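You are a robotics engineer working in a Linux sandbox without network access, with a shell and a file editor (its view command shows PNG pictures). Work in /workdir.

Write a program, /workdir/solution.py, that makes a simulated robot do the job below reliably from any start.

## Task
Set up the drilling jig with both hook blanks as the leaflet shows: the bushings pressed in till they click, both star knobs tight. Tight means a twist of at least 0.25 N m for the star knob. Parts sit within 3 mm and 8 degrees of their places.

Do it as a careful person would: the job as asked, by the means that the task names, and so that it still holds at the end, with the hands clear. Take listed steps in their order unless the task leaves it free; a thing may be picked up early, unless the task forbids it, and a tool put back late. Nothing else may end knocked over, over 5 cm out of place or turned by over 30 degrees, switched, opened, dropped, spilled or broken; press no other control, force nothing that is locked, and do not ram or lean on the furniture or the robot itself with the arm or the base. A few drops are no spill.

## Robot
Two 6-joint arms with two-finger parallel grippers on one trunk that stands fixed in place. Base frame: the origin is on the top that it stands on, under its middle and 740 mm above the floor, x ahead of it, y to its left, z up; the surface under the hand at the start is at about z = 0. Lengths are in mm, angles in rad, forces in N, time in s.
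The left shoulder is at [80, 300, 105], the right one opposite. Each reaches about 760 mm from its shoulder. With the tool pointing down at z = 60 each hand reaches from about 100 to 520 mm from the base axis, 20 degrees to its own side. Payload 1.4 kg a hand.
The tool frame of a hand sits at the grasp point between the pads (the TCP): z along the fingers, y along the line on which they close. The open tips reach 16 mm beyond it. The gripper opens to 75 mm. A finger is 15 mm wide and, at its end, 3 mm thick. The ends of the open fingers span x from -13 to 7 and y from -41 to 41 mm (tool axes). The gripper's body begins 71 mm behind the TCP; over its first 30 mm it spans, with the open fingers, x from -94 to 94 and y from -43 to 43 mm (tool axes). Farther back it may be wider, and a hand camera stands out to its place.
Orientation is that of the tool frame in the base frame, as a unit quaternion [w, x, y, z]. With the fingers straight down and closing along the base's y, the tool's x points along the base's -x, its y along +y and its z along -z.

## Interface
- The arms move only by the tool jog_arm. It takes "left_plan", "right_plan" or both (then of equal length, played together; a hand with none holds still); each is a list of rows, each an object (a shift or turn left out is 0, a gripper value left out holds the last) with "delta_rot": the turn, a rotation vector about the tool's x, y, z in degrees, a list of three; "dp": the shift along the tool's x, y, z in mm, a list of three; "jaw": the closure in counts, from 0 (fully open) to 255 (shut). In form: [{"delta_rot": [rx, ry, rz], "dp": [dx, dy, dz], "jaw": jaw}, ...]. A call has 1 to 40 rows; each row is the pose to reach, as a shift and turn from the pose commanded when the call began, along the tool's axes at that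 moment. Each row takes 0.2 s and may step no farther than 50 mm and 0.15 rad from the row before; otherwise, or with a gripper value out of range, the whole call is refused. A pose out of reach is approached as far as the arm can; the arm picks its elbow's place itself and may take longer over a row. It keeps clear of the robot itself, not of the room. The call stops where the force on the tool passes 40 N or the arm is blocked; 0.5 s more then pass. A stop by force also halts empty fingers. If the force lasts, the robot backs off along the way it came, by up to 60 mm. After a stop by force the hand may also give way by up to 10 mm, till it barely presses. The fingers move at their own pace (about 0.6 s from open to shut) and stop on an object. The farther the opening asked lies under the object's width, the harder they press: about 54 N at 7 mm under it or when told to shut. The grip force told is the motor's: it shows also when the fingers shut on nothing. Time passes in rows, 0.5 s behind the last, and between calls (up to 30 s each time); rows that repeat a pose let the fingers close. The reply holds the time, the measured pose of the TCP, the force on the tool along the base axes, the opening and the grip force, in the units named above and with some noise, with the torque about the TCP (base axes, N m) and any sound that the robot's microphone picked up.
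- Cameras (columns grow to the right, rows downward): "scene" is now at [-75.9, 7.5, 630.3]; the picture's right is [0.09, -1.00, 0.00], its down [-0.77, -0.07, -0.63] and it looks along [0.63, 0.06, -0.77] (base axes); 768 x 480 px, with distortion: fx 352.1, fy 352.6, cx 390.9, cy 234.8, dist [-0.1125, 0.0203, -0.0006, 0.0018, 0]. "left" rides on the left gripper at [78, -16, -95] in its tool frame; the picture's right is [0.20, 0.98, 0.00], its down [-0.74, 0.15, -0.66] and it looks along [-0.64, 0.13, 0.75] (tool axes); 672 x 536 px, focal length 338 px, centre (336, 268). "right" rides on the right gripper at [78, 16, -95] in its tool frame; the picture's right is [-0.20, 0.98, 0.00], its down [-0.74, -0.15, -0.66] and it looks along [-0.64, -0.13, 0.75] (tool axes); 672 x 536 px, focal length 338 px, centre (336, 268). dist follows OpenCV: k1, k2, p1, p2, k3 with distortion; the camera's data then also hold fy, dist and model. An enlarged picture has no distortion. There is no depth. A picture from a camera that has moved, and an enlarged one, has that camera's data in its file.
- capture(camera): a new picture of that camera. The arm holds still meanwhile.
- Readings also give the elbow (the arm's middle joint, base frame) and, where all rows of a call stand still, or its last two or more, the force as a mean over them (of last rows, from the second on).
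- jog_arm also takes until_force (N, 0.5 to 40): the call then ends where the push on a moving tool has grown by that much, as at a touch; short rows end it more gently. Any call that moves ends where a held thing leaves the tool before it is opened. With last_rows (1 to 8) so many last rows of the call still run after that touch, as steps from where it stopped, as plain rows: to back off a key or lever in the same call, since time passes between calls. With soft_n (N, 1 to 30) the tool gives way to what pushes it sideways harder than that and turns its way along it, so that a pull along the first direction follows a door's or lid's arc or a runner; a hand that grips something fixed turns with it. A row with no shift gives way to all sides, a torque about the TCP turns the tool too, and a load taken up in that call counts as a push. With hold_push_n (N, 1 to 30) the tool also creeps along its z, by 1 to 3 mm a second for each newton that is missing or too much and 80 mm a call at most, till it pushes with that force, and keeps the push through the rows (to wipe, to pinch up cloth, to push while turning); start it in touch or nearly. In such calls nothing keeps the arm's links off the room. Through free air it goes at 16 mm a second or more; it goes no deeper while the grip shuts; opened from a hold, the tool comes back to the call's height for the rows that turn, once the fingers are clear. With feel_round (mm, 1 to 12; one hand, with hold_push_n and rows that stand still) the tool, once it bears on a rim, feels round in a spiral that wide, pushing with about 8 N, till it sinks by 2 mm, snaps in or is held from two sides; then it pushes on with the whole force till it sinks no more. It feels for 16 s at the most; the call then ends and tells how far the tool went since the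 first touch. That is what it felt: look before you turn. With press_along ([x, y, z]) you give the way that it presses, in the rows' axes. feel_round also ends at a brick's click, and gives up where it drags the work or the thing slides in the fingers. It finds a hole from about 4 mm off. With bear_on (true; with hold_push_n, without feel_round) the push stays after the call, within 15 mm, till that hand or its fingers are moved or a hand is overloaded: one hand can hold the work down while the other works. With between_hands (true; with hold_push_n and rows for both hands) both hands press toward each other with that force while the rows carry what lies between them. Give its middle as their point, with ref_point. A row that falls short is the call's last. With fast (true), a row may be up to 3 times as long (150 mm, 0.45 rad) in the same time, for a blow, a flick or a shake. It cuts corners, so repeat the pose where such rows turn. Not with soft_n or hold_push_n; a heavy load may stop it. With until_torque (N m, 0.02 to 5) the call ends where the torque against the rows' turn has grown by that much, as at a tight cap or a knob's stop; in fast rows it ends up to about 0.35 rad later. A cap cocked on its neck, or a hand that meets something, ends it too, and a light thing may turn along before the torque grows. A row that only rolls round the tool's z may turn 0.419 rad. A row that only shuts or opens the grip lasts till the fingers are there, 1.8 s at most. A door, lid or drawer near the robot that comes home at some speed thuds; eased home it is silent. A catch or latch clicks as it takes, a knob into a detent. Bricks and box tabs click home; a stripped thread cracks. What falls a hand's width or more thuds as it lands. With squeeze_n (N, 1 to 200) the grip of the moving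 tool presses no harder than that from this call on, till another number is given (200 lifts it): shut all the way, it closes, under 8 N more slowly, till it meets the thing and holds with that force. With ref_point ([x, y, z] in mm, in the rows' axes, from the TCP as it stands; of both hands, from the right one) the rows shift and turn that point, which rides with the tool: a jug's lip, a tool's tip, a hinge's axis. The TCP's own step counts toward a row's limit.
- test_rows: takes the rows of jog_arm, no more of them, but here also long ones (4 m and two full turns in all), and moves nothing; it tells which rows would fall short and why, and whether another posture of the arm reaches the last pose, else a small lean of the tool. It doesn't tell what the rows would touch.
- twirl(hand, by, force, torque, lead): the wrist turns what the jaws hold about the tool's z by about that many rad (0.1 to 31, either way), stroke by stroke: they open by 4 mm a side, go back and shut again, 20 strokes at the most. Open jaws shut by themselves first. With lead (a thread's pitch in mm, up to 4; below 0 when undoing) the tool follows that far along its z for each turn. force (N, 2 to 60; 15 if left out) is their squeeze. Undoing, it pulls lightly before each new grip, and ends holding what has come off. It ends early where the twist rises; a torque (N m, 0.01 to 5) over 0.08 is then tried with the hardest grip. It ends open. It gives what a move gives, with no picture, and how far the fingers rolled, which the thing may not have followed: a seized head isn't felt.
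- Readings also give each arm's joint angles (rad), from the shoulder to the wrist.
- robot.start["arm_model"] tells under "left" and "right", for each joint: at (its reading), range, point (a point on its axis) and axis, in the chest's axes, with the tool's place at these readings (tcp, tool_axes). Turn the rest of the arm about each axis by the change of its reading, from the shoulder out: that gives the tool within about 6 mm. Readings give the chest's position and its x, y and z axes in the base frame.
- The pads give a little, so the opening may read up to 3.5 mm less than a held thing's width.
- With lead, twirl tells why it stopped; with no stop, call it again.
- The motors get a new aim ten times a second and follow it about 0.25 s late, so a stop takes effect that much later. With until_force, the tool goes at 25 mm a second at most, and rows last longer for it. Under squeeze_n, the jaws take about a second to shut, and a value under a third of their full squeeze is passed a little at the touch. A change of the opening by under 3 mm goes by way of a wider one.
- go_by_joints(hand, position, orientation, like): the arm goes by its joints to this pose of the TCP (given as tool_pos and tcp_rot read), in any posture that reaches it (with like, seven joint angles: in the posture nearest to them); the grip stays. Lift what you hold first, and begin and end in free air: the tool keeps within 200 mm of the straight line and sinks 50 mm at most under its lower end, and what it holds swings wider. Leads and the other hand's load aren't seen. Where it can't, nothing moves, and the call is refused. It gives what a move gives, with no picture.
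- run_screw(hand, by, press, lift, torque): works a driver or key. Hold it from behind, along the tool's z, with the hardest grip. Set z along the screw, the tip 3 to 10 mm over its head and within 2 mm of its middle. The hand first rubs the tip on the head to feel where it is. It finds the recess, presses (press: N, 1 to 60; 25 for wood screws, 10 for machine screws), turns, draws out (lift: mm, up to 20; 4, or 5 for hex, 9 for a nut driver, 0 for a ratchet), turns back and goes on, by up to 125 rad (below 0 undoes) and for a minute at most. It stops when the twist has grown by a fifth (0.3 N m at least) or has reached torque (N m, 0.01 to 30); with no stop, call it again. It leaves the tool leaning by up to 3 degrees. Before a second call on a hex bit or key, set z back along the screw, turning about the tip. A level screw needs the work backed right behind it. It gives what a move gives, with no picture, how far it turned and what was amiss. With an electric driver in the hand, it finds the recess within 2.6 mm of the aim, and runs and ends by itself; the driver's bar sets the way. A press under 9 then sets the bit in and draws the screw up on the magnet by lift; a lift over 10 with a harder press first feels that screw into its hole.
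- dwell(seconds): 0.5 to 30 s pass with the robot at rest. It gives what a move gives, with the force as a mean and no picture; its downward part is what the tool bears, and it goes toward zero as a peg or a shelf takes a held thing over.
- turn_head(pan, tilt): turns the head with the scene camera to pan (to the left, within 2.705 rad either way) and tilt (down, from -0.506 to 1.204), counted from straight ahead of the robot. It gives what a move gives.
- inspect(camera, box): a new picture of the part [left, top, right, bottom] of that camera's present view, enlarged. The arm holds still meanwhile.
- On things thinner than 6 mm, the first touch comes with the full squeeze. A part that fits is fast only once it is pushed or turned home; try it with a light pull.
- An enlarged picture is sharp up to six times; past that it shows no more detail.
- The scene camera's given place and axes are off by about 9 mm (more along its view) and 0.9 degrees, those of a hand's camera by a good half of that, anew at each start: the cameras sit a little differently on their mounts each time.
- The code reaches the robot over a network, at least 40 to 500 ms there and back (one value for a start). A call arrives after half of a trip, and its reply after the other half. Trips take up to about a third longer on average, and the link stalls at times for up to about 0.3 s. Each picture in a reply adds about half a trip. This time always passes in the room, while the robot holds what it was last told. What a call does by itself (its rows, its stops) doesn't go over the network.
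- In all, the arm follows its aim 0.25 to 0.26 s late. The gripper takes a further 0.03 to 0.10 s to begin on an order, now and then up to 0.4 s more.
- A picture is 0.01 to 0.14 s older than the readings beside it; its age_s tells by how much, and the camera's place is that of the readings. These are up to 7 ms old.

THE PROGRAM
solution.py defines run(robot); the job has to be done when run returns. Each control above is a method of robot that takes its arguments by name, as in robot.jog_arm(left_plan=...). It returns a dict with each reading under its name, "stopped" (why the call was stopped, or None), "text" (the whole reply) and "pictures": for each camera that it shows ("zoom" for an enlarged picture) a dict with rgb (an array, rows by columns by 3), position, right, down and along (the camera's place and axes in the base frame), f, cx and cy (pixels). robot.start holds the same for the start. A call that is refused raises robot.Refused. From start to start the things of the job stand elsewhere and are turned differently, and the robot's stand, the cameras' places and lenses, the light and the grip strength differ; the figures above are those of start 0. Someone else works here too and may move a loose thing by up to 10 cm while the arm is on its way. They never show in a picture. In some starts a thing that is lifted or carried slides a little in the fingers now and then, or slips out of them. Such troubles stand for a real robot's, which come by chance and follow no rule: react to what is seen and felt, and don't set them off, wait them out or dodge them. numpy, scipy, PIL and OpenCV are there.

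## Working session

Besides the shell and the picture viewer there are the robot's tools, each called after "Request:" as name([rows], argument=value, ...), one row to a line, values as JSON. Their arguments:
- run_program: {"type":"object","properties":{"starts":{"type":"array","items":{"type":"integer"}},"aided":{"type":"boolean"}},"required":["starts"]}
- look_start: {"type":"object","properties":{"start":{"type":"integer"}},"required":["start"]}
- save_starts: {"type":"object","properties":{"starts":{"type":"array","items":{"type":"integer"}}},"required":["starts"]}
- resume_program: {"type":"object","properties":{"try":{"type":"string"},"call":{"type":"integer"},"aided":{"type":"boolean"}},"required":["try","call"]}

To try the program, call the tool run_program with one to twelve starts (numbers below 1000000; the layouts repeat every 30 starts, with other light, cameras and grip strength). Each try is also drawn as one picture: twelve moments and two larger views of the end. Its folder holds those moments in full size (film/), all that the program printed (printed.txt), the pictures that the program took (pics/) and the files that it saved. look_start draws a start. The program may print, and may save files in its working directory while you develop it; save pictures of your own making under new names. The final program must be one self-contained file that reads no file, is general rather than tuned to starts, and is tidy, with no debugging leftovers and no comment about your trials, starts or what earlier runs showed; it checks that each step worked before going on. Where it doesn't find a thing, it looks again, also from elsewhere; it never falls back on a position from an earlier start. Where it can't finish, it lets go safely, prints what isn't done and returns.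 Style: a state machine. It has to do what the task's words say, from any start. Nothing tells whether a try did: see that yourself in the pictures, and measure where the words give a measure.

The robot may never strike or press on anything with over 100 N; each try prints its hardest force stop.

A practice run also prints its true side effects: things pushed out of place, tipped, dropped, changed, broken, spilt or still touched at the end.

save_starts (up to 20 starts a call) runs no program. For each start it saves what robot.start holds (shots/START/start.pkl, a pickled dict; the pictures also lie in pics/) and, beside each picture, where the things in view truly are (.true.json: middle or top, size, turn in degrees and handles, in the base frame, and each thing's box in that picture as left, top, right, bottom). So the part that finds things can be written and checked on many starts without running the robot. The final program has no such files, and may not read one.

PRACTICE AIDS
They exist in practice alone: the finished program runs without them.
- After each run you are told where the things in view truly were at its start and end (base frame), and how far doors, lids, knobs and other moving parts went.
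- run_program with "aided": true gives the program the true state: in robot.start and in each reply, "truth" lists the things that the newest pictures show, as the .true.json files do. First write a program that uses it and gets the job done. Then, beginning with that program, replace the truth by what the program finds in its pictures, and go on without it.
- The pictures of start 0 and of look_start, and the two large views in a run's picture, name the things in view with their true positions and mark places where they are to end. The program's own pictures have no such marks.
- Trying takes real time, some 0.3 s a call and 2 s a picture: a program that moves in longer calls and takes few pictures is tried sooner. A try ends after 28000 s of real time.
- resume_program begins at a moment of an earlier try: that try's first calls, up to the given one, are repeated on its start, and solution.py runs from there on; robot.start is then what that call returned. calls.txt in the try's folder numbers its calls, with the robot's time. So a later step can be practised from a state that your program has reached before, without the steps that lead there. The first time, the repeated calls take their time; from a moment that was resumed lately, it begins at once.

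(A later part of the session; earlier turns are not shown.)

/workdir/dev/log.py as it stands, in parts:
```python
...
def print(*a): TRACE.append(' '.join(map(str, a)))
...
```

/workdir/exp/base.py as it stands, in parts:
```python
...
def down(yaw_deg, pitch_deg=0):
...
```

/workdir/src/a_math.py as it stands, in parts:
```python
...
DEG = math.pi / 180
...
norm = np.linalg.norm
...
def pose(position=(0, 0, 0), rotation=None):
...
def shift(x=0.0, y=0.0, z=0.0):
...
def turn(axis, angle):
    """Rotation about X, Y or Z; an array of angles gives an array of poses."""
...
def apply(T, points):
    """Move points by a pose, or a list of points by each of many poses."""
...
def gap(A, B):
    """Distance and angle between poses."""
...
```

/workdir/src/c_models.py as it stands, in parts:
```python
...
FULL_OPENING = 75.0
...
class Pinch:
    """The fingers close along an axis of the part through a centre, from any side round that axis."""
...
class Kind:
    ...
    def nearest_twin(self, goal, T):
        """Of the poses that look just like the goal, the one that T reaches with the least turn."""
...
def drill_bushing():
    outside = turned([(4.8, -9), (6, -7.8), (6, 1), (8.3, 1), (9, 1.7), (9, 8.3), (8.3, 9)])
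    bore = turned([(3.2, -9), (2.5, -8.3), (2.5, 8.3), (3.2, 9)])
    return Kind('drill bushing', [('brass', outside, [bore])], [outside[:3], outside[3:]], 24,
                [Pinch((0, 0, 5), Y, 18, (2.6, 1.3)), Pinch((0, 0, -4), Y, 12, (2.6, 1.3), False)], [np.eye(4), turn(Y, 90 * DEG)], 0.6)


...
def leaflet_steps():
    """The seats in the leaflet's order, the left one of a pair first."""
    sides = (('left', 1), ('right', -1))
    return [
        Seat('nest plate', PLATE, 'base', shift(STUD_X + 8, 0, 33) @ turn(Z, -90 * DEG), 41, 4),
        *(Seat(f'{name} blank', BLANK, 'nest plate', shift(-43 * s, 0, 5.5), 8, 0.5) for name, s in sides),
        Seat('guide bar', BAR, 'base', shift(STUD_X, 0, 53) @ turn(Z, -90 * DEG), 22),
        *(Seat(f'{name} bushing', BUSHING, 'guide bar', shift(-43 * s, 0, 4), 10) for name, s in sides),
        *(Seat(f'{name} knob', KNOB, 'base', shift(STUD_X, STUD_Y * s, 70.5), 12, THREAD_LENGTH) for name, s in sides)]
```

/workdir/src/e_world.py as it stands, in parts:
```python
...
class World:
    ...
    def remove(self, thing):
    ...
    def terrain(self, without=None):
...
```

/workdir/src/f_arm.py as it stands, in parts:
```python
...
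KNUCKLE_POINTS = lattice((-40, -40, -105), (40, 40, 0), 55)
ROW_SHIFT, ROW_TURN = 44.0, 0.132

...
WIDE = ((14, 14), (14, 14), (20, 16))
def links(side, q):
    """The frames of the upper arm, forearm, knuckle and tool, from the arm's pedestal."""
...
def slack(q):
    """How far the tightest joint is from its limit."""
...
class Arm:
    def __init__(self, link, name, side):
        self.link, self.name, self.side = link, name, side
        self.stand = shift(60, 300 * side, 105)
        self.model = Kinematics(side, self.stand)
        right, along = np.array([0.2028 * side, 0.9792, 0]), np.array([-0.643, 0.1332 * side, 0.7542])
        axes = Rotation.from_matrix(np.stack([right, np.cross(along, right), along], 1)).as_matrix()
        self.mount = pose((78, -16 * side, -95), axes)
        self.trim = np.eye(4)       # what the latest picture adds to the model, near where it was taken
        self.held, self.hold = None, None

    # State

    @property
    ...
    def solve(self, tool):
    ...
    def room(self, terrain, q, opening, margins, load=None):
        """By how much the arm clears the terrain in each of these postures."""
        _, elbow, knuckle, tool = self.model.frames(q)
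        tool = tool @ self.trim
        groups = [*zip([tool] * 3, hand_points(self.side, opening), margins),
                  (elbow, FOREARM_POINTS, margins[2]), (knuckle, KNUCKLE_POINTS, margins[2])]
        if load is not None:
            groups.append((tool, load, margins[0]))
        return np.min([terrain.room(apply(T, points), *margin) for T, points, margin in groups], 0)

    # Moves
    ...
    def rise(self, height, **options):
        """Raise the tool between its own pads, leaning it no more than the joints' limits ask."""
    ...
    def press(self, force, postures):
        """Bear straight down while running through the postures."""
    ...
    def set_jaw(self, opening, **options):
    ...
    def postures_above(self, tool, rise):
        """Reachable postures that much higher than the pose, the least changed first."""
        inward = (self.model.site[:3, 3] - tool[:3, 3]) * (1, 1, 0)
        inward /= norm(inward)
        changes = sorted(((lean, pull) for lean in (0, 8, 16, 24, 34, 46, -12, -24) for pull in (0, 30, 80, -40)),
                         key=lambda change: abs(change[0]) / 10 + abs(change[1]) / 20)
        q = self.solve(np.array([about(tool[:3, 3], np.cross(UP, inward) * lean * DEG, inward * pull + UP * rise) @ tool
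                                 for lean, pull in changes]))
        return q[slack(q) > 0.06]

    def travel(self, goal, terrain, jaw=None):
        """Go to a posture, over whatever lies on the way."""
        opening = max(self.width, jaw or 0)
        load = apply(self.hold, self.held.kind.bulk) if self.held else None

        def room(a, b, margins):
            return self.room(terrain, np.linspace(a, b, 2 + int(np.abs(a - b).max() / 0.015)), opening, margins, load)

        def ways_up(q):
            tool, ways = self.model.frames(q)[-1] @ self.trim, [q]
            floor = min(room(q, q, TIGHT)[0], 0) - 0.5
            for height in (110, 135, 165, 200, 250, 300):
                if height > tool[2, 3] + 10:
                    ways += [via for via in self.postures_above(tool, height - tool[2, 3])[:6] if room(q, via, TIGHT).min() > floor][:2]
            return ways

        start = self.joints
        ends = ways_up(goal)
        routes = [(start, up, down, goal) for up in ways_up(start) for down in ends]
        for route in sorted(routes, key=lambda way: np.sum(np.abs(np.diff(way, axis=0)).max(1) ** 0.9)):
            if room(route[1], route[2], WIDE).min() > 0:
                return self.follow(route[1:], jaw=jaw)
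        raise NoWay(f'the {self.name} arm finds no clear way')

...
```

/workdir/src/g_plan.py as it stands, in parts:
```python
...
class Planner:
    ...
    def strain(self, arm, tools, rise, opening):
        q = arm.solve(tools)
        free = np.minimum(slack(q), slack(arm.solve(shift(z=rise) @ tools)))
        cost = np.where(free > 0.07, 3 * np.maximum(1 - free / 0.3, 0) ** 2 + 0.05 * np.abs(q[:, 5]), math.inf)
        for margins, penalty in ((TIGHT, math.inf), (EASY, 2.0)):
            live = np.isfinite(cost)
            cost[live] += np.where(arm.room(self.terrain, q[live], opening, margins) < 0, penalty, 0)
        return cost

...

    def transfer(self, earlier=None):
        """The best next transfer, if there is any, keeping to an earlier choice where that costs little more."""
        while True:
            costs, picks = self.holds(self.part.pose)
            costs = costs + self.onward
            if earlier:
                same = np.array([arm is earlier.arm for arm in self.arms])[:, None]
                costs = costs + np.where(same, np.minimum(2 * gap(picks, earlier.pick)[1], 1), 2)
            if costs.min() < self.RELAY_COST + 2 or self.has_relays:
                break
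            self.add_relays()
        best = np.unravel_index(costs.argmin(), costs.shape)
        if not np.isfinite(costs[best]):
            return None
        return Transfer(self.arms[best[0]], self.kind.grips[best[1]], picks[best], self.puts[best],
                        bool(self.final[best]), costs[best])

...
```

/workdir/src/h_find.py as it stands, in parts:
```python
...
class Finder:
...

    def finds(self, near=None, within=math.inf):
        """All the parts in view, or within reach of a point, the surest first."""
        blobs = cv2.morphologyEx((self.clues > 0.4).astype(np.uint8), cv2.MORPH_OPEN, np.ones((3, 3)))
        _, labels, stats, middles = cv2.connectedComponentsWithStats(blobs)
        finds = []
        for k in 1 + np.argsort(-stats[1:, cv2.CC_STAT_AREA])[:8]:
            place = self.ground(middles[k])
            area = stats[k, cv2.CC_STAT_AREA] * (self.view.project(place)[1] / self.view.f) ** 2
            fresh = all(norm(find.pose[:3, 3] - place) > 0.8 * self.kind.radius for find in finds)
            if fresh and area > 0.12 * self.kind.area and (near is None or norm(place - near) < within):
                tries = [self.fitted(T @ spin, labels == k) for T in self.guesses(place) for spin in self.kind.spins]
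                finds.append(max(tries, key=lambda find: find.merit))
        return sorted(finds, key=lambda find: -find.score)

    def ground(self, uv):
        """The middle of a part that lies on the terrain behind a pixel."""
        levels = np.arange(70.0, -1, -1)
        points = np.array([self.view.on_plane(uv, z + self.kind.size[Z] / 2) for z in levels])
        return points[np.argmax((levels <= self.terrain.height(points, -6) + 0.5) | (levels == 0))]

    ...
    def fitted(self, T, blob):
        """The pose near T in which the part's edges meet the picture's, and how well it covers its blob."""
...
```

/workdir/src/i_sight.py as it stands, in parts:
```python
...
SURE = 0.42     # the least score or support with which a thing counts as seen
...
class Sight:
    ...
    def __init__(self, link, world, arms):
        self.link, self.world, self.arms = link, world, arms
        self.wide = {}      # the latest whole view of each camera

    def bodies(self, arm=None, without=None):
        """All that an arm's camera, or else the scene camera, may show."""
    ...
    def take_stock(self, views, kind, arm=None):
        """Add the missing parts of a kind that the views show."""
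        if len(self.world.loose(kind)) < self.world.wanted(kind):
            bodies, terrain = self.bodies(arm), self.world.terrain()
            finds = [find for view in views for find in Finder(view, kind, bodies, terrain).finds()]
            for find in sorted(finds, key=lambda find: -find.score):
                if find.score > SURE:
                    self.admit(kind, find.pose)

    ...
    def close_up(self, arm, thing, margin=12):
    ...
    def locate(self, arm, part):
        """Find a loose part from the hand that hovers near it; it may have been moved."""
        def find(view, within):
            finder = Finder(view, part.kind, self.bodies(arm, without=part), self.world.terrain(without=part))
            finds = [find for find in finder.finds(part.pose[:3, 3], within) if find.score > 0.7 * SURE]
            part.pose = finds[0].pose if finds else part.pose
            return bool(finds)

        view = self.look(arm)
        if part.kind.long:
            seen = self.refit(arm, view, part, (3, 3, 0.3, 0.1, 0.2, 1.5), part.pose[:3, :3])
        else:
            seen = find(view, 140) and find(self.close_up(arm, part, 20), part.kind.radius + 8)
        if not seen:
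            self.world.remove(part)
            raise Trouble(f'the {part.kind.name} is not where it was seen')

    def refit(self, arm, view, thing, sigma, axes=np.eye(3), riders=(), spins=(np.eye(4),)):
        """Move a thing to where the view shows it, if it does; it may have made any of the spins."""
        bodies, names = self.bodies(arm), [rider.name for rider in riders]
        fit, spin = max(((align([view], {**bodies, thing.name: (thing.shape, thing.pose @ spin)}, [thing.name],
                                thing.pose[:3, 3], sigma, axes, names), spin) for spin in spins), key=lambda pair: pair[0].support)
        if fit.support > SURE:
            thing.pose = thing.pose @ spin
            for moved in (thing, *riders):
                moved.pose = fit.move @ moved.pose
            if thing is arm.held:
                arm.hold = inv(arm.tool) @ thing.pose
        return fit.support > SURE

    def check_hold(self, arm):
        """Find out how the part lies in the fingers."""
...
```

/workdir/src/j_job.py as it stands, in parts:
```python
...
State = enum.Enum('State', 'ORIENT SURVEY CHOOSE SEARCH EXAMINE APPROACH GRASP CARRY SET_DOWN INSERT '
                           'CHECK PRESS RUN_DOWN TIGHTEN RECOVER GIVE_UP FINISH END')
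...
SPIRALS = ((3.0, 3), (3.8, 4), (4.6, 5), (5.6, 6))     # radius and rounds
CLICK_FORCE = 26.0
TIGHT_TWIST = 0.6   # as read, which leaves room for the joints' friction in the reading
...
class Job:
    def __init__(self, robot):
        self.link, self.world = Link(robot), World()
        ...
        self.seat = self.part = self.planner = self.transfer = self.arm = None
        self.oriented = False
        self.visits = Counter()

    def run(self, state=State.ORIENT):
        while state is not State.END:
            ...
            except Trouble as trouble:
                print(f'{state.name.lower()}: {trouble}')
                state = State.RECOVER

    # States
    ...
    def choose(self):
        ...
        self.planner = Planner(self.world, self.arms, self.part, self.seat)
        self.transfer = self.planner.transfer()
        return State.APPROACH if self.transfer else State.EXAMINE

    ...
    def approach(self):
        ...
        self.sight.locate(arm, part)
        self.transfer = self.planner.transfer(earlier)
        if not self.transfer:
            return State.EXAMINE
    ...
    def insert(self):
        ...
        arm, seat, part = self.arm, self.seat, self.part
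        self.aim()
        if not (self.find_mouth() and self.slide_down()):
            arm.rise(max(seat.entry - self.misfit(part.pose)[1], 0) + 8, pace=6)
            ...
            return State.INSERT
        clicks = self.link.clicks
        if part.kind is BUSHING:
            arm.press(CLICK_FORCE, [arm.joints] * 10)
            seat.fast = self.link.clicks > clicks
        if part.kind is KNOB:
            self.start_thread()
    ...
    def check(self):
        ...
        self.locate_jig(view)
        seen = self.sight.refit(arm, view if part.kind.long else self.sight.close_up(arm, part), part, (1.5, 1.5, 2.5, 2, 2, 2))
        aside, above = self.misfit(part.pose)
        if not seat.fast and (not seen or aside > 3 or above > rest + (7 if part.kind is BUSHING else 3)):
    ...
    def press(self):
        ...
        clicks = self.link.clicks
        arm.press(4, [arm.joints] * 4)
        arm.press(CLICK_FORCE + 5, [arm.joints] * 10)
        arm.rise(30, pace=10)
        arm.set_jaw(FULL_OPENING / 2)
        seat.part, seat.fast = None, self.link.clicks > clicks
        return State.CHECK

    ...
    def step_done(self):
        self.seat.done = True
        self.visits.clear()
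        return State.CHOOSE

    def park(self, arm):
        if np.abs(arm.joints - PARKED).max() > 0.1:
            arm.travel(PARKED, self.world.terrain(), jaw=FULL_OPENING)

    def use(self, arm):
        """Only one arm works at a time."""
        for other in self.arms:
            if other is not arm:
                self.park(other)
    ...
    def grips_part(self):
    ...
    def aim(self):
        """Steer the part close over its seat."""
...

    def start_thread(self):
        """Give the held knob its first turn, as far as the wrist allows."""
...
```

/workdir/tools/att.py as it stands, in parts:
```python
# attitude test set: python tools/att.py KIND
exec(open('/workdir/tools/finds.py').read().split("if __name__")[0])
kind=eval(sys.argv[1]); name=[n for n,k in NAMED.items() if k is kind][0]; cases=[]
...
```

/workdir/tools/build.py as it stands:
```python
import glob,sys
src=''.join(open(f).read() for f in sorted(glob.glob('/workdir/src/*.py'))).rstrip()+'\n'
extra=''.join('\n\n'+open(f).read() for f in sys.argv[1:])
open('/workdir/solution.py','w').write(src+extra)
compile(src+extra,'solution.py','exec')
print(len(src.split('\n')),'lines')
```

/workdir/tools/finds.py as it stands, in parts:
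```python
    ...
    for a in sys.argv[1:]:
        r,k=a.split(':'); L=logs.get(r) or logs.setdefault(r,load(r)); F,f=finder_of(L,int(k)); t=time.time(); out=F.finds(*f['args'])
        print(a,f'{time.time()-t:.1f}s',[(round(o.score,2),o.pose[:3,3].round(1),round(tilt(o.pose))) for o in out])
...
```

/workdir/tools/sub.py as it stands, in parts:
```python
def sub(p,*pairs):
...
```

View /tmp/m.png

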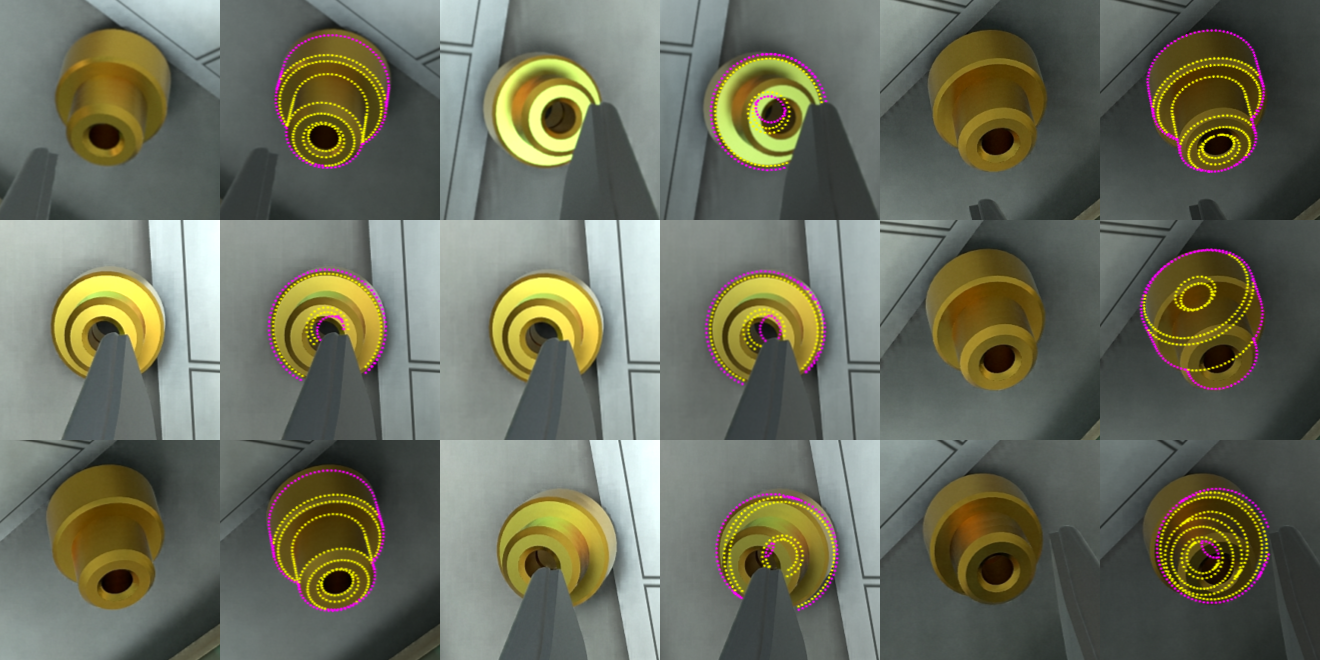

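```bash
cd /workdir; cat > /tmp/e.py <<'E'
exec(open('/workdir/tools/sub.py').read())
sub('src/c_models.py',
("(6, 1), (8.3, 1), (9, 1.7), (9, 8.3), (8.3, 9)])","(6, 0), (8.2, 0), (9, 0.8), (9, 8.2), (8.2, 9)])"),
("[Pinch((0, 0, 5), Y, 18, (2.6, 1.3)), Pinch((0, 0, -4), Y, 12, (2.6, 1.3), False)], [np.eye(4), turn(Y, 90 * DEG)], 0.6)",
 "[Pinch((0, 0, 4.8), Y, 18, (2.6, 1.3)), Pinch((0, 0, -4.5), Y, 12, (2.6, 1.3), False)],\n                [np.eye(4), turn(Y, 90 * DEG)], 0.6)"),
("shift(-43 * s, 0, 4), 10)","shift(-43 * s, 0, 5), 9)"))
sub('src/f_arm.py',
("""        self.held, self.hold = None, None

    # State""","""        self.held, self.hold = None, None
        self.mishaps = []           # poses of the tool at which something went wrong

    # State"""),
('''        """By how much the arm clears the terrain in each of these postures."""''',
 '''        """By how much the arm clears the terrain and the robot's own body in each of these postures."""'''),
("""        return np.min([terrain.room(apply(T, points), *margin) for T, points, margin in groups], 0)
""","""        rooms = [terrain.room(apply(T, points), *margin) for T, points, margin in groups]
        return np.min([*rooms, self.body_room(q) - margins[2][0]], 0)

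    def body_room(self, q):
        \"\"\"How far the hand is from where the robot would hold it back from its trunk.\"\"\"
        centres = apply(self.stand @ links(self.side, q)[-1], HAND_SPHERES[:, :3] * (1, self.side, 1))[..., None, :]
        aside, over = norm(centres[..., :2] - TRUNK_AXES[:, :2], axis=-1), np.maximum(centres[..., Z] - TRUNK_AXES[:, Z], 0)
        return (np.hypot(aside, over) - HAND_SPHERES[:, 3:]).min((-1, -2))
"""),
("ROW_SHIFT, ROW_TURN","""# The robot keeps these spheres of the hand (centre, radius) off these upright axes (x, y, top).
HAND_SPHERES = np.array([(-35, 0, -56, 137), (91, -17, -86, 76)], float)
TRUNK_AXES = np.array([(60, 300, 75), (60, -300, 75), (0, 0, 50)], float)
ROW_SHIFT, ROW_TURN"""),
("        return q[slack(q) > 0.06]\n","        return q[(slack(q) > 0.06) & (self.body_room(q) > 8)]\n"),
("""        routes = [(start, up, down, goal) for up in ways_up(start) for down in ends]
        for route in sorted(routes, key=lambda way: np.sum(np.abs(np.diff(way, axis=0)).max(1) ** 0.9)):
            if room(route[1], route[2], WIDE).min() > 0:
""","""        routes = [(start, up, *corner, down, goal) for up in ways_up(start) for down in ends
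                  for corner in ([], [np.r_[down[0], up[1:]]], [np.r_[up[0], down[1:]]])]
        for route in sorted(routes, key=lambda way: np.sum(np.abs(np.diff(way, axis=0)).max(1) ** 0.9)):
            if all(room(a, b, WIDE).min() > 0 for a, b in zip(route[1:-2], route[2:-1])):
"""))
sub('src/g_plan.py',
("""        free = np.minimum(slack(q), slack(arm.solve(shift(z=rise) @ tools)))
        cost = np.where(free > 0.07, 3 * np.maximum(1 - free / 0.3, 0) ** 2 + 0.05 * np.abs(q[:, 5]), math.inf)
""","""        higher = arm.solve(shift(z=rise) @ tools)
        free = np.minimum(slack(q), slack(higher)) * (arm.body_room(higher) > 8)
        cost = np.where(free > 0.07, 3 * np.maximum(1 - free / 0.3, 0) ** 2 + 0.05 * np.abs(q[:, 5]), math.inf)
        for mishap in arm.mishaps:
            distance, angle = gap(tools, mishap)
            cost += 8 * np.exp(-(distance / 40) ** 2 - (angle / (20 * DEG)) ** 2)
"""),
('''    def transfer(self, earlier=None):
        """The best next transfer, if there is any, keeping to an earlier choice where that costs little more."""''',
'''    def transfer(self, earlier=None, loyalty=0.0):
        """The best next transfer, if there is any. Changing an earlier choice costs up to the loyalty."""'''),
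("costs = costs + np.where(same, np.minimum(2 * gap(picks, earlier.pick)[1], 1), 2)",
 "costs = costs + loyalty * np.where(same, np.minimum(gap(picks, earlier.pick)[1], 0.6), 1)"))
sub('src/h_find.py',
('''    def finds(self, near=None, within=math.inf):
        """All the parts in view, or within reach of a point, the surest first."""''',
'''    def finds(self, expected=None, within=math.inf):
        """All the parts in view, or within reach of an expected pose, the surest first."""'''),
("""(near is None or norm(place - near) < within):
                tries = [self.fitted(T @ spin, labels == k) for T in self.guesses(place) for spin in self.kind.spins]
                finds.append(max(tries, key=lambda find: find.merit))
""","""(expected is None or norm(place - expected[:3, 3]) < within):
                guesses = self.guesses(place) + ([] if expected is None else [expected])
                tries = [self.fitted(T @ spin, labels == k) for T in guesses for spin in self.kind.spins]
                finds.append(max(tries, key=lambda find: find.merit * (1.1 if self.agree(find.pose, expected) else 1)))
"""),
("""    def ground(self, uv):""","""    def agree(self, T, expected):
        return expected is not None and gap(self.kind.nearest_twin(expected, T), T)[1] < 20 * DEG

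    def ground(self, uv):"""))
sub('src/i_sight.py',
("""        self.wide = {}      # the latest whole view of each camera
""","""        self.wide = {}      # the latest whole view of each camera
        self.phantoms = []  # places where a closer look showed no part
"""),
("""            for find in sorted(finds, key=lambda find: -find.score):
""","""            for find in finds:
                find.score -= 0.12 * sum(norm(find.pose[:3, 3] - place) < 25 for place in self.phantoms)
            for find in sorted(finds, key=lambda find: -find.score):
"""),
("finder.finds(part.pose[:3, 3], within)","finder.finds(part.pose, within)"),
("""            seen = find(view, 140) and find(self.close_up(arm, part, 20), part.kind.radius + 8)
        if not seen:
            self.world.remove(part)
""","""            find(view, 140)
            view = self.close_up(arm, part, 20)
            seen = find(view, part.kind.radius + 8) or self.refit(arm, view, part, (2, 2, 2, 5, 5, 4), least=0.7)
        if not seen:
            self.phantoms.append(part.pose[:3, 3])
            self.world.remove(part)
"""),
("riders=(), spins=(np.eye(4),)):","riders=(), spins=(np.eye(4),), least=SURE):"),
("""        if fit.support > SURE:
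            thing.pose""","""        if fit.support > least:
            thing.pose"""),
("        return fit.support > SURE\n\n    def check_hold","        return fit.support > least\n\n    def check_hold"))
sub('src/j_job.py',
("CLICK_FORCE = 26.0","CLICK_FORCES = (10, 18, 28)"),
("""        self.oriented = False
""","""        self.oriented = False
        self.hovers = 0     # how often the grip has been changed on the way to a part
"""),
("""                print(f'{state.name.lower()}: {trouble}')
""","""                print(f'{state.name.lower()}: {trouble}')
                self.note_mishap(state)
"""),
("""        self.transfer = self.planner.transfer()
""","""        self.transfer, self.hovers = self.planner.transfer(), 0
"""),
("""        self.transfer = self.planner.transfer(earlier)
""","""        self.hovers += 1
        self.transfer = self.planner.transfer(earlier, 2 * self.hovers ** 2)
"""),
("""        self.aim()
        if not (self""","""        clicks = self.link.clicks
        self.aim()
        if not (self"""),
("""        clicks = self.link.clicks
        if part.kind is BUSHING:
            arm.press(CLICK_FORCE, [arm.joints] * 10)
            seat.fast = self.link.clicks > clicks
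""","""        if part.kind is BUSHING:
            seat.fast = self.click_home(clicks)
"""),
("""        seen = self.sight.refit(arm, view if part.kind.long else self.sight.close_up(arm, part), part, (1.5, 1.5, 2.5, 2, 2, 2))
""","""        # A blank's outline tells little of its height, but one that is too high would seem to lie aside.
        doubt = (2, 2, 0.3, 0.5, 0.5, 2) if part.kind is BLANK else (1.5, 1.5, 2.5, 2, 2, 2)
        seen = self.sight.refit(arm, view if part.kind.long else self.sight.close_up(arm, part), part, doubt)
"""),
("""        arm.press(4, [arm.joints] * 4)
        arm.press(CLICK_FORCE + 5, [arm.joints] * 10)
        arm.rise(30, pace=10)
        arm.set_jaw(FULL_OPENING / 2)
        seat.part, seat.fast = None, self.link.clicks > clicks
""","""        arm.press(4, [arm.joints] * 4)
        seat.fast = self.click_home(clicks)
        arm.rise(30, pace=10)
        arm.set_jaw(FULL_OPENING / 2)
        seat.part = None
"""),
("""        self.seat.done = True
        self.visits.clear()
        return State.CHOOSE
""","""        self.seat.done = True
        for record in (self.visits, self.sight.phantoms, *(arm.mishaps for arm in self.arms)):
            record.clear()
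        return State.CHOOSE

    def note_mishap(self, state):
        \"\"\"Make the next try differ from the one that failed.\"\"\"
        if self.transfer and state in (State.APPROACH, State.GRASP):
            self.transfer.arm.mishaps.append(self.transfer.pick)
        elif state in (State.CARRY, State.SET_DOWN, State.INSERT) and self.grips_part():
            self.arm.mishaps.append(self.transfer.put)
"""),
("""    def start_thread(self):""","""    def click_home(self, clicks):
        \"\"\"Press ever harder till one more click is heard, then ease off. Tells whether it was heard.\"\"\"
        arm = self.arm
        for force in CLICK_FORCES:
            if self.link.clicks == clicks:
                arm.press(force, [arm.joints] * 6)
        arm.press(1.5, [arm.joints] * 5)
        return self.link.clicks > clicks

    def start_thread(self):"""))
sub('tools/finds.py',("out=F.finds(*f['args'])","a0=f['args']; out=F.finds(*((pose(a0[0]),a0[1]) if a0 and np.ndim(a0[0])==1 else a0))"))
E
python /tmp/e.py; export OMP_NUM_THREADS=1; (python tools/plantest.py 0 1 2 3 4 5 6 7 8 9 > /tmp/p1.txt 2>&1 &) ; python tools/plantest.py 10 11 12 13 14 15 16 17 18 19; sleep 5; cat /tmp/p1.txt;  python tools/finds.py 016_start9:69 016_start9:71 016_start9:73 016_start9:75 016_start9:79 016_start9:81 016_start9:83 016_start9:92 016_start9:94
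```

```text
10 nest plate [  0. 200.  23.] t0 ['l w52 c3.3 lean 15>15'] 0.0s
10 right knob no part
11 nest plate [  0. 200.  23.] t0 ['l w52 c3.4 lean 15>15'] 0.0s
13 right blank [-154.  242.    9.] t0 ['l w70 c21.6 lean 23>23 at [-20. 275.] t0', 'l w24 c0.2 lean 8>8'] 1.2s
14 left blank [-29. 333.  20.] t0 ['l w24 c12.3 lean 0>0 at [-20. 275.] t0', 'l w24 c0.2 lean 8>8'] 1.0s
14 right blank [-124.   61.   20.] t0 ['l w24 c12.5 lean 0>0 at [-20. 220.] t0', 'r w24 c0.4 lean 8>8'] 1.0s
14 left knob [-137. -265.   32.] t99 ['r w40 c24.0 lean 36>53 at [-71. 274.] t0', 'l w40 c0.2 lean 0>0'] 1.1s
15 left blank [-29. 282.  20.] t0 ['l w24 c12.2 lean 0>0 at [-20. 275.] t0', 'l w24 c0.1 lean 0>0'] 1.1s
16 nest plate [  0. 200.  23.] t0 ['l w52 c3.3 lean 15>15'] 0.0s
16 right blank [153. 337.  20.] t90 ['l w70 c42.1 lean 8>8 at [-70. 330.] t90', 'l w70 c23.9 lean 45>45 at [-220.  -55.] t0', 'r w24 c0.5 lean 8>8'] 9.1s
16 left bushing [161. -50.   9.] t180 ['r w12 c50.4 lean 22>52 at [-70. 275.] t105', 'l w18 c21.9 lean 45>45 at [-121.   56.] t0', 'r w18 c0.2 lean 8>8'] 13.9s
17 right blank [-96. 359.  20.] t0 ['l w24 c12.3 lean 0>0 at [-220.  110.] t0', 'l w24 c0.3 lean 8>8'] 1.7s
17 left knob [-154. -330.   12.] t0 ['r w40 c12.3 lean 8>8 at [-220.  -55.] t0', 'l w40 c0.1 lean 0>0'] 0.5s
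18 right blank [ 36. 325.  20.] t0 ['l w24 c12.4 lean 0>0 at [-20. 275.] t0', 'l w24 c0.3 lean 8>8'] 1.0s
19 left knob [ 143. -264.   13.] t0 ['r w40 c13.6 lean 8>8 at [-220. -220.] t0', 'l w40 c0.1 lean 0>0'] 0.5s
0 right knob [-150. -351.   12.] t0 ['r w40 c4.6 lean 30>30'] 0.1s
2 left blank [-41. 371.   9.] t0 ['l w24 c14.7 lean 8>8 at [ 30. 275.] t0', 'l w24 c0.2 lean 8>8'] 1.1s
2 right knob [ -43. -374.   20.] t90 ['r w40 c23.0 lean 23>53 at [-21. 220.] t0', 'r w40 c0.3 lean 8>8'] 1.2s
3 right blank [-152.  194.    9.] t0 ['l w24 c14.4 lean 8>8 at [ 30. 275.] t0', 'l w24 c0.2 lean 8>8'] 1.2s
5 nest plate [  0. 200.  23.] t0 ['l w52 c3.3 lean 15>15'] 0.0s
5 left blank [-150.  298.   20.] t0 ['l w24 c12.3 lean 0>0 at [-220.  165.] t0', 'r w24 c0.2 lean 8>8'] 1.4s
6 right blank [155. 332.   9.] t0 ['l w24 c3.7 lean 8>8'] 0.1s
6 right knob no part
7 nest plate [  0. 200.  23.] t0 ['l w52 c3.4 lean 15>15'] 0.0s
7 left blank [ 42. 368.   9.] t0 ['l w24 c12.2 lean 0>0 at [-220.  220.] t0', 'r w24 c0.1 lean 0>0'] 1.2s
9 left bushing [155.   2.  12.] t156 ['l w18 c36.2 lean 23>45 at [-120.  275.] t90', 'r w18 c17.5 lean 45>45 at [-120.  -55.] t0', 'l w18 c0.2 lean 8>8'] 14.8s
9 left knob [-132. -375.   20.] t90 ['r w40 c17.6 lean 38>53 at [-70. 275.] t0', 'l w40 c0.2 lean 7>8'] 2.0s
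016_start9:69 0.8s [(np.float64(0.5), array([156. ,   0.6,  12. ]), 145)]
016_start9:71 0.8s [(np.float64(0.41), array([155.9,   1.2,   9.8]), 10)]
016_start9:73 0.9s [(np.float64(0.9), array([156.2,   2. ,  11.5]), 155)]
016_start9:75 0.8s [(np.float64(0.69), array([155.7,   1.2,   9.9]), 13)]
016_start9:79 0.7s [(np.float64(0.83), array([155.9,   0.9,  10. ]), 17)]
016_start9:81 0.9s [(np.float64(0.91), array([155.8,   0.8,  11.6]), 156)]
016_start9:83 0.9s [(np.float64(0.93), array([155.7,   0.8,  11.4]), 156)]
016_start9:92 0.8s [(np.float64(0.58), array([157.2,   0.4,   9. ]), 180)]
016_start9:94 1.0s [(np.float64(0.19), array([155.2,   1.7,   9. ]), 180)]
```

View /tmp/m.png

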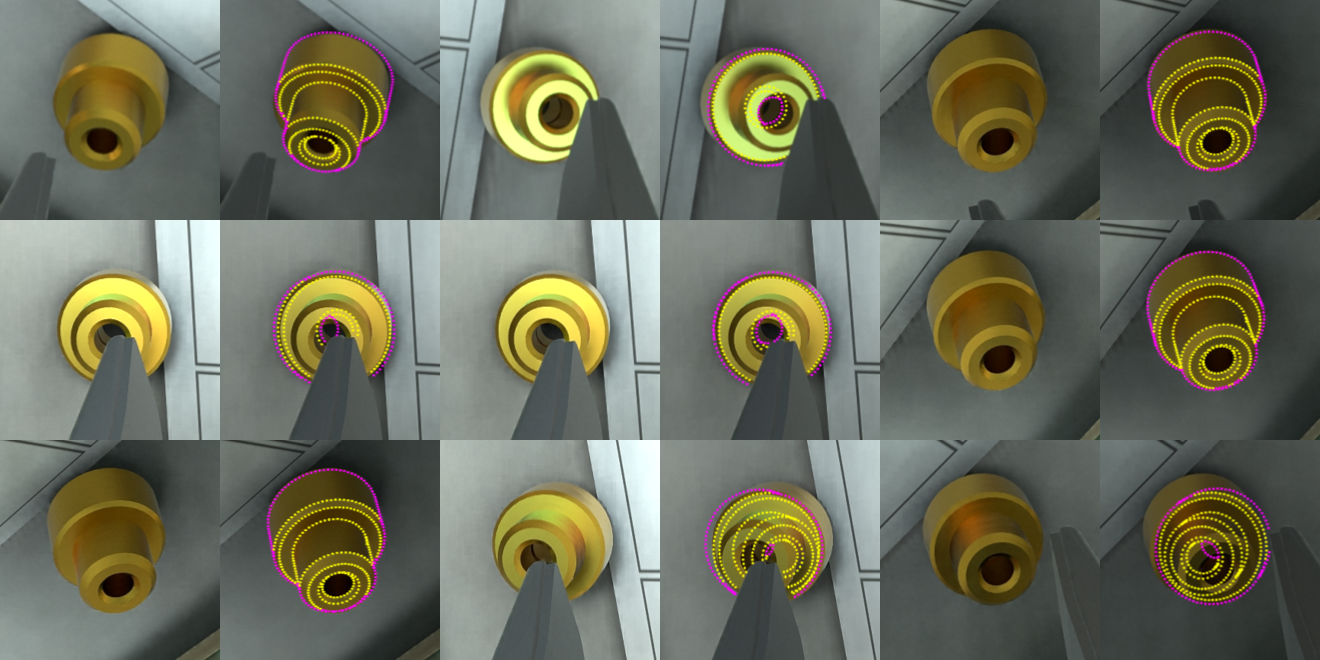

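```bash
cd /workdir; export OMP_NUM_THREADS=1; (timeout 400 python tools/fake.py 13 > /tmp/f13.txt 2>&1 &); timeout 400 python tools/fake.py 8; sleep 15; cat /tmp/f13.txt; python tools/build.py dev/log.py
```

```text
The right knob is not in its place yet. / The jig is set up.
sim 611s real 65s pictures 116 []
2037 lines
```

Request:
run_program(starts=[0,2,4,8,9,13,14,16])

```text
start 0: the program ran to its end; ended at 1051 s after 562 calls; force stops 0; side effects: none; picture: runs/018_start0/film.png
truly, at the start (base frame, mm): red nest plate middle [308.0, 248.0, 23.0], turned 0.0 degrees; guide bar middle [308.0, -132.0, 24.0], turned 0.0 degrees; hook blank middle [148.0, 134.0, 16.0], turned -14.0 degrees; hook blank middle [379.0, 426.0, 10.0], turned -16.0 degrees; drill bushing middle [318.0, -278.0, 20.0], turned 8.0 degrees; star knob middle [158.0, -303.0, 13.0], turned 145.0 degrees; drill bushing middle [415.0, 9.0, 20.0], turned -135.0 degrees; star knob middle [426.0, -50.0, 24.0], turned -115.0 degrees; jig base middle [323.0, 48.0, 41.0], turned -90.0 degrees; jig build board middle [308.0, 48.0, 11.0], turned -90.0 degrees; drilling jig leaflet middle [577.0, 6.0, 133.0], turned -88.0 degrees
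truly, at the end (base frame, mm): red nest plate middle [326.0, 48.0, 33.0], turned -90.0 degrees; guide bar middle [319.0, 48.0, 53.0], turned -91.0 degrees; hook blank middle [326.0, 5.0, 38.0], turned -91.0 degrees; hook blank middle [326.0, 92.0, 38.0], turned -90.0 degrees; drill bushing middle [318.0, 5.0, 58.0], turned 155.0 degrees; star knob middle [317.0, -50.0, 70.0], turned 43.0 degrees; drill bushing middle [319.0, 91.0, 58.0], turned -122.0 degrees; star knob middle [319.0, 146.0, 70.0], turned -109.0 degrees; drilling jig leaflet middle [577.0, 6.0, 133.0], turned -88.0 degrees
insert: the guide bar does not go in from this grip / The jig is set up.

start 2: the program ran to its end; ended at 762 s after 414 calls; force stops 0; side effects: none; picture: runs/018_start2/film.png
truly, at the start (base frame, mm): red nest plate middle [258.0, 98.0, 23.0], turned 0.0 degrees; guide bar middle [258.0, -282.0, 24.0], turned 0.0 degrees; hook blank middle [217.0, 269.0, 10.0], turned -8.0 degrees; hook blank middle [380.0, -13.0, 21.0], turned -125.0 degrees; drill bushing middle [367.0, -133.0, 20.0], turned 62.0 degrees; star knob middle [215.0, -476.0, 19.0], turned 3.0 degrees; drill bushing middle [164.0, -232.0, 20.0], turned 177.0 degrees; star knob middle [322.0, -465.0, 13.0], turned 59.0 degrees; drilling jig leaflet middle [528.0, -102.0, 133.0], turned -90.0 degrees; jig base middle [273.0, -102.0, 41.0], turned -90.0 degrees; jig build board middle [258.0, -102.0, 11.0], turned -90.0 degrees
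truly, at the end (base frame, mm): red nest plate middle [276.0, -101.0, 33.0], turned -90.0 degrees; guide bar middle [268.0, -102.0, 53.0], turned 90.0 degrees; hook blank middle [276.0, -59.0, 38.0], turned -90.0 degrees; hook blank middle [275.0, -144.0, 39.0], turned -90.0 degrees; drill bushing middle [268.0, -145.0, 58.0], turned 51.0 degrees; star knob middle [227.0, 117.0, 24.0], turned 72.0 degrees; drill bushing middle [268.0, -59.0, 58.0], turned -65.0 degrees; star knob middle [269.0, -4.0, 71.0], turned 68.0 degrees; drilling jig leaflet middle [528.0, -102.0, 133.0], turned -90.0 degrees
carry: the right arm was stopped: stopped in row 7 (right hand): the held thing left the tool; the commanded p / run_down: jog_arm was refused: row 1 steps farther than a row can; nothing moved / Not done: the left knob is not tight; the right knob is not in place.

start 4: the program ran to its end; ended at 962 s after 472 calls; force stops 0; side effects: none; picture: runs/018_start4/film.png
truly, at the start (base frame, mm): red nest plate middle [358.0, 248.0, 23.0], turned 0.0 degrees; guide bar middle [358.0, -132.0, 24.0], turned 0.0 degrees; hook blank middle [292.0, 412.0, 16.0], turned 25.0 degrees; hook blank middle [412.0, 364.0, 21.0], turned -68.0 degrees; drill bushing middle [287.0, -279.0, 20.0], turned 34.0 degrees; star knob middle [439.0, -188.0, 24.0], turned -145.0 degrees; drill bushing middle [303.0, -322.0, 9.0], turned -136.0 degrees; star knob middle [344.0, -248.0, 24.0], turned -8.0 degrees; jig base middle [373.0, 48.0, 41.0], turned -90.0 degrees; jig build board middle [358.0, 48.0, 11.0], turned -90.0 degrees; drilling jig leaflet middle [630.0, -41.0, 133.0], turned -91.0 degrees
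truly, at the end (base frame, mm): red nest plate middle [376.0, 49.0, 33.0], turned -91.0 degrees; guide bar middle [368.0, 49.0, 53.0], turned 89.0 degrees; hook blank middle [375.0, 92.0, 38.0], turned -91.0 degrees; hook blank middle [376.0, 7.0, 38.0], turned -91.0 degrees; drill bushing middle [368.0, 6.0, 58.0], turned 179.0 degrees; star knob middle [369.0, 147.0, 70.0], turned -109.0 degrees; drill bushing middle [369.0, 92.0, 58.0], turned 31.0 degrees; star knob middle [366.0, -49.0, 70.0], turned -103.0 degrees; drilling jig leaflet middle [630.0, -41.0, 133.0], turned -91.0 degrees
The guide bar is not in its place yet. / tighten: jog_arm was refused: row 1 steps farther than a row can; nothing moved / tighten: jog_arm was refused: row 1 steps farther than a row can; nothing moved / The jig is set up.

start 8: the program ran to its end; ended at 844 s after 466 calls; force stops 0; side effects: none; picture: runs/018_start8/film.png
truly, at the start (base frame, mm): red nest plate middle [358.0, 248.0, 23.0], turned 0.0 degrees; guide bar middle [358.0, -132.0, 24.0], turned 0.0 degrees; hook blank middle [234.0, 337.0, 21.0], turned -18.0 degrees; hook blank middle [342.0, 359.0, 21.0], turned -129.0 degrees; drill bushing middle [259.0, -257.0, 20.0], turned 53.0 degrees; star knob middle [325.0, -287.0, 24.0], turned -103.0 degrees; drill bushing middle [200.0, -232.0, 9.0], turned 67.0 degrees; star knob middle [212.0, -45.0, 13.0], turned 136.0 degrees; jig base middle [373.0, 48.0, 41.0], turned -90.0 degrees; jig build board middle [358.0, 48.0, 11.0], turned -90.0 degrees; drilling jig leaflet middle [624.0, 65.0, 133.0], turned -91.0 degrees
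truly, at the end (base frame, mm): red nest plate middle [375.0, 49.0, 33.0], turned -91.0 degrees; guide bar middle [368.0, 48.0, 53.0], turned 89.0 degrees; hook blank middle [375.0, 6.0, 38.0], turned -91.0 degrees; hook blank middle [375.0, 91.0, 38.0], turned -91.0 degrees; drill bushing middle [369.0, 91.0, 58.0], turned 161.0 degrees; star knob middle [366.0, -50.0, 70.0], turned -150.0 degrees; drill bushing middle [368.0, 5.0, 58.0], turned -174.0 degrees; star knob middle [368.0, 146.0, 70.0], turned 108.0 degrees; drilling jig leaflet middle [624.0, 65.0, 133.0], turned -91.0 degrees
carry: the left arm was stopped: stopped in row 12 (left hand): the held thing left the tool; the commanded po / carry: the left arm was stopped: stopped in row 8 (left hand): the held thing left the tool; the commanded pos / tighten: jog_arm was refused: row 1 steps farther than a row can; nothing moved / tighten: jog_arm was refused: row 1 steps farther than a row can; nothing moved / The jig is set up.

start 9: the program ran to its end; ended at 1077 s after 631 calls; force stops 0; side effects: none; picture: runs/018_start9/film.png
truly, at the start (base frame, mm): red nest plate middle [358.0, 198.0, 23.0], turned 0.0 degrees; guide bar middle [358.0, -182.0, 24.0], turned 0.0 degrees; hook blank middle [196.0, 52.0, 15.0], turned 16.0 degrees; hook blank middle [389.0, 319.0, 21.0], turned -86.0 degrees; drill bushing middle [513.0, 0.0, 12.0], turned -141.0 degrees; star knob middle [450.0, -388.0, 13.0], turned -42.0 degrees; drill bushing middle [237.0, -139.0, 20.0], turned 0.0 degrees; star knob middle [226.0, -377.0, 20.0], turned 178.0 degrees; jig base middle [373.0, -2.0, 41.0], turned -90.0 degrees; jig build board middle [358.0, -2.0, 11.0], turned -90.0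 degrees; drilling jig leaflet middle [620.0, -9.0, 133.0], turned -91.0 degrees
truly, at the end (base frame, mm): red nest plate middle [375.0, 0.0, 33.0], turned -90.0 degrees; guide bar middle [368.0, -1.0, 53.0], turned 90.0 degrees; hook blank middle [375.0, -43.0, 38.0], turned -90.0 degrees; hook blank middle [375.0, 42.0, 38.0], turned -90.0 degrees; drill bushing middle [368.0, -44.0, 58.0], turned -178.0 degrees; star knob middle [367.0, -99.0, 70.0], turned -48.0 degrees; drill bushing middle [368.0, 42.0, 58.0], turned -122.0 degrees; star knob middle [368.0, 97.0, 70.0], turned 36.0 degrees; drilling jig leaflet middle [621.0, -10.0, 133.0], turned -91.0 degrees
 left the tool; the commanded  / carry: the right arm fell short / carry: the right arm fell short / run_down: jog_arm was refused: row 1 steps farther than a row can; nothing moved / run_down: jog_arm was refused: row 1 steps farther than a row can; nothing moved / run_down: jog_arm was refused: row 1 steps farther than a row can; nothing moved / run_down: jog_arm was refused: row 1 steps farther than a row can; nothing moved / run_down: jog_arm was refused: row 1 steps farther than a row can; nothing moved / run_down: jog_arm was refused: row 1 steps farther than a row can; nothing moved / run_down: jog_arm was refused: row 1 steps farther than a row can; nothing moved / The jig is set up.

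start 13: the program ran to its end; ended at 352 s after 159 calls; force stops 0; side effects: none; picture: runs/018_start13/film.png
truly, at the start (base frame, mm): red nest plate middle [308.0, 198.0, 23.0], turned 0.0 degrees; guide bar middle [308.0, -182.0, 24.0], turned 0.0 degrees; hook blank middle [154.0, 240.0, 10.0], turned -104.0 degrees; hook blank middle [414.0, 354.0, 16.0], turned -34.0 degrees; drill bushing middle [469.0, -329.0, 9.0], turned -45.0 degrees; star knob middle [188.0, -329.0, 24.0], turned 137.0 degrees; drill bushing middle [429.0, 41.0, 20.0], turned 100.0 degrees; star knob middle [212.0, -48.0, 24.0], turned -55.0 degrees; drilling jig leaflet middle [568.0, -67.0, 133.0], turned -94.0 degrees; jig base middle [323.0, -2.0, 41.0], turned -90.0 degrees; jig build board middle [308.0, -2.0, 11.0], turned -90.0 degrees
truly, at the end (base frame, mm): red nest plate middle [364.0, 143.0, 25.0], turned -41.0 degrees; guide bar middle [308.0, -182.0, 24.0], turned 0.0 degrees; hook blank middle [154.0, 240.0, 10.0], turned -104.0 degrees; hook blank middle [414.0, 354.0, 16.0], turned -34.0 degrees; drill bushing middle [469.0, -329.0, 9.0], turned -45.0 degrees; star knob middle [188.0, -329.0, 24.0], turned 137.0 degrees; drill bushing middle [429.0, 41.0, 20.0], turned 100.0 degrees; star knob middle [212.0, -48.0, 24.0], turned -55.0 degrees; drilling jig leaflet middle [568.0, -67.0, 133.0], turned -94.0 degrees
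carry: the left arm was stopped: stopped in row 10 (left hand): the held thing left the tool; the commanded po / No nest plate is to be seen. / No nest plate is to be seen. / No nest plate is to be seen. / Not done: the nest plate is not in place; the left blank is not in place; the right blank is not in place; the

start 14: the program ran to its end; ended at 991 s after 496 calls; force stops 0; side effects: none; picture: runs/018_start14/film.png
truly, at the start (base frame, mm): red nest plate middle [258.0, 98.0, 23.0], turned 0.0 degrees; guide bar middle [258.0, -282.0, 24.0], turned 0.0 degrees; hook blank middle [134.0, -41.0, 21.0], turned 92.0 degrees; hook blank middle [229.0, 231.0, 21.0], turned -172.0 degrees; drill bushing middle [279.0, -434.0, 20.0], turned -104.0 degrees; drill bushing middle [369.0, -124.0, 20.0], turned 80.0 degrees; star knob middle [248.0, -385.0, 24.0], turned 179.0 degrees; jig base middle [273.0, -102.0, 41.0], turned -90.0 degrees; jig build board middle [258.0, -102.0, 11.0], turned -90.0 degrees
truly, at the end (base frame, mm): red nest plate middle [275.0, -102.0, 33.0], turned -90.0 degrees; guide bar middle [267.0, -102.0, 56.0], turned 90.0 degrees; hook blank middle [274.0, -145.0, 39.0], turned -90.0 degrees; hook blank middle [274.0, -59.0, 39.0], turned -90.0 degrees; drill bushing middle [267.0, -58.0, 59.0], turned -29.0 degrees; drill bushing middle [267.0, -144.0, 62.0], turned 53.0 degrees; star knob middle [267.0, -4.0, 70.0], turned 11.0 degrees; drilling jig leaflet middle [516.0, -139.0, 133.0], turned -94.0 degrees
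carry: the right arm was stopped: stopped in row 8 (right hand): the held thing left the tool; the commanded p / approach: the star knob is not where it was seen / examine: the star knob is not where it was seen / examine: the star knob is not where it was seen / examine: the star knob is not where it was seen / examine: the right arm fell short / examine: the star knob is not where it was seen / examine: the star knob is not where it was seen / No star knob is to be seen. / Not done: the left knob is not tight; the right knob is not in place.

start 16: the program ran to its end; ended at 1067 s after 563 calls; force stops 0; side effects: none; picture: runs/018_start16/film.png
truly, at the start (base frame, mm): red nest plate middle [358.0, 148.0, 23.0], turned 0.0 degrees; guide bar middle [358.0, -232.0, 24.0], turned 0.0 degrees; hook blank middle [511.0, 285.0, 20.0], turned 100.0 degrees; hook blank middle [378.0, 335.0, 10.0], turned 43.0 degrees; drill bushing middle [290.0, -306.0, 20.0], turned -131.0 degrees; star knob middle [505.0, -411.0, 13.0], turned -166.0 degrees; drill bushing middle [519.0, -102.0, 9.0], turned 54.0 degrees; star knob middle [242.0, -176.0, 24.0], turned 65.0 degrees; jig base middle [373.0, -52.0, 41.0], turned -90.0 degrees; jig build board middle [358.0, -52.0, 11.0], turned -90.0 degrees; drilling jig leaflet middle [625.0, -68.0, 133.0], turned -89.0 degrees
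truly, at the end (base frame, mm): red nest plate middle [376.0, -51.0, 33.0], turned -91.0 degrees; guide bar middle [369.0, -51.0, 53.0], turned 89.0 degrees; hook blank middle [376.0, -93.0, 38.0], turned -91.0 degrees; hook blank middle [377.0, -8.0, 38.0], turned -91.0 degrees; drill bushing middle [369.0, -8.0, 58.0], turned 104.0 degrees; star knob middle [366.0, -149.0, 70.0], turned 155.0 degrees; drill bushing middle [368.0, -94.0, 59.0], turned -104.0 degrees; star knob middle [369.0, 47.0, 70.0], turned 107.0 degrees; drilling jig leaflet middle [626.0, -68.0, 133.0], turned -89.0 degrees
grasp: the fingers met something on their way to the drill bushing / run_down: jog_arm was refused: row 1 steps farther than a row can; nothing moved / The jig is set up.
```

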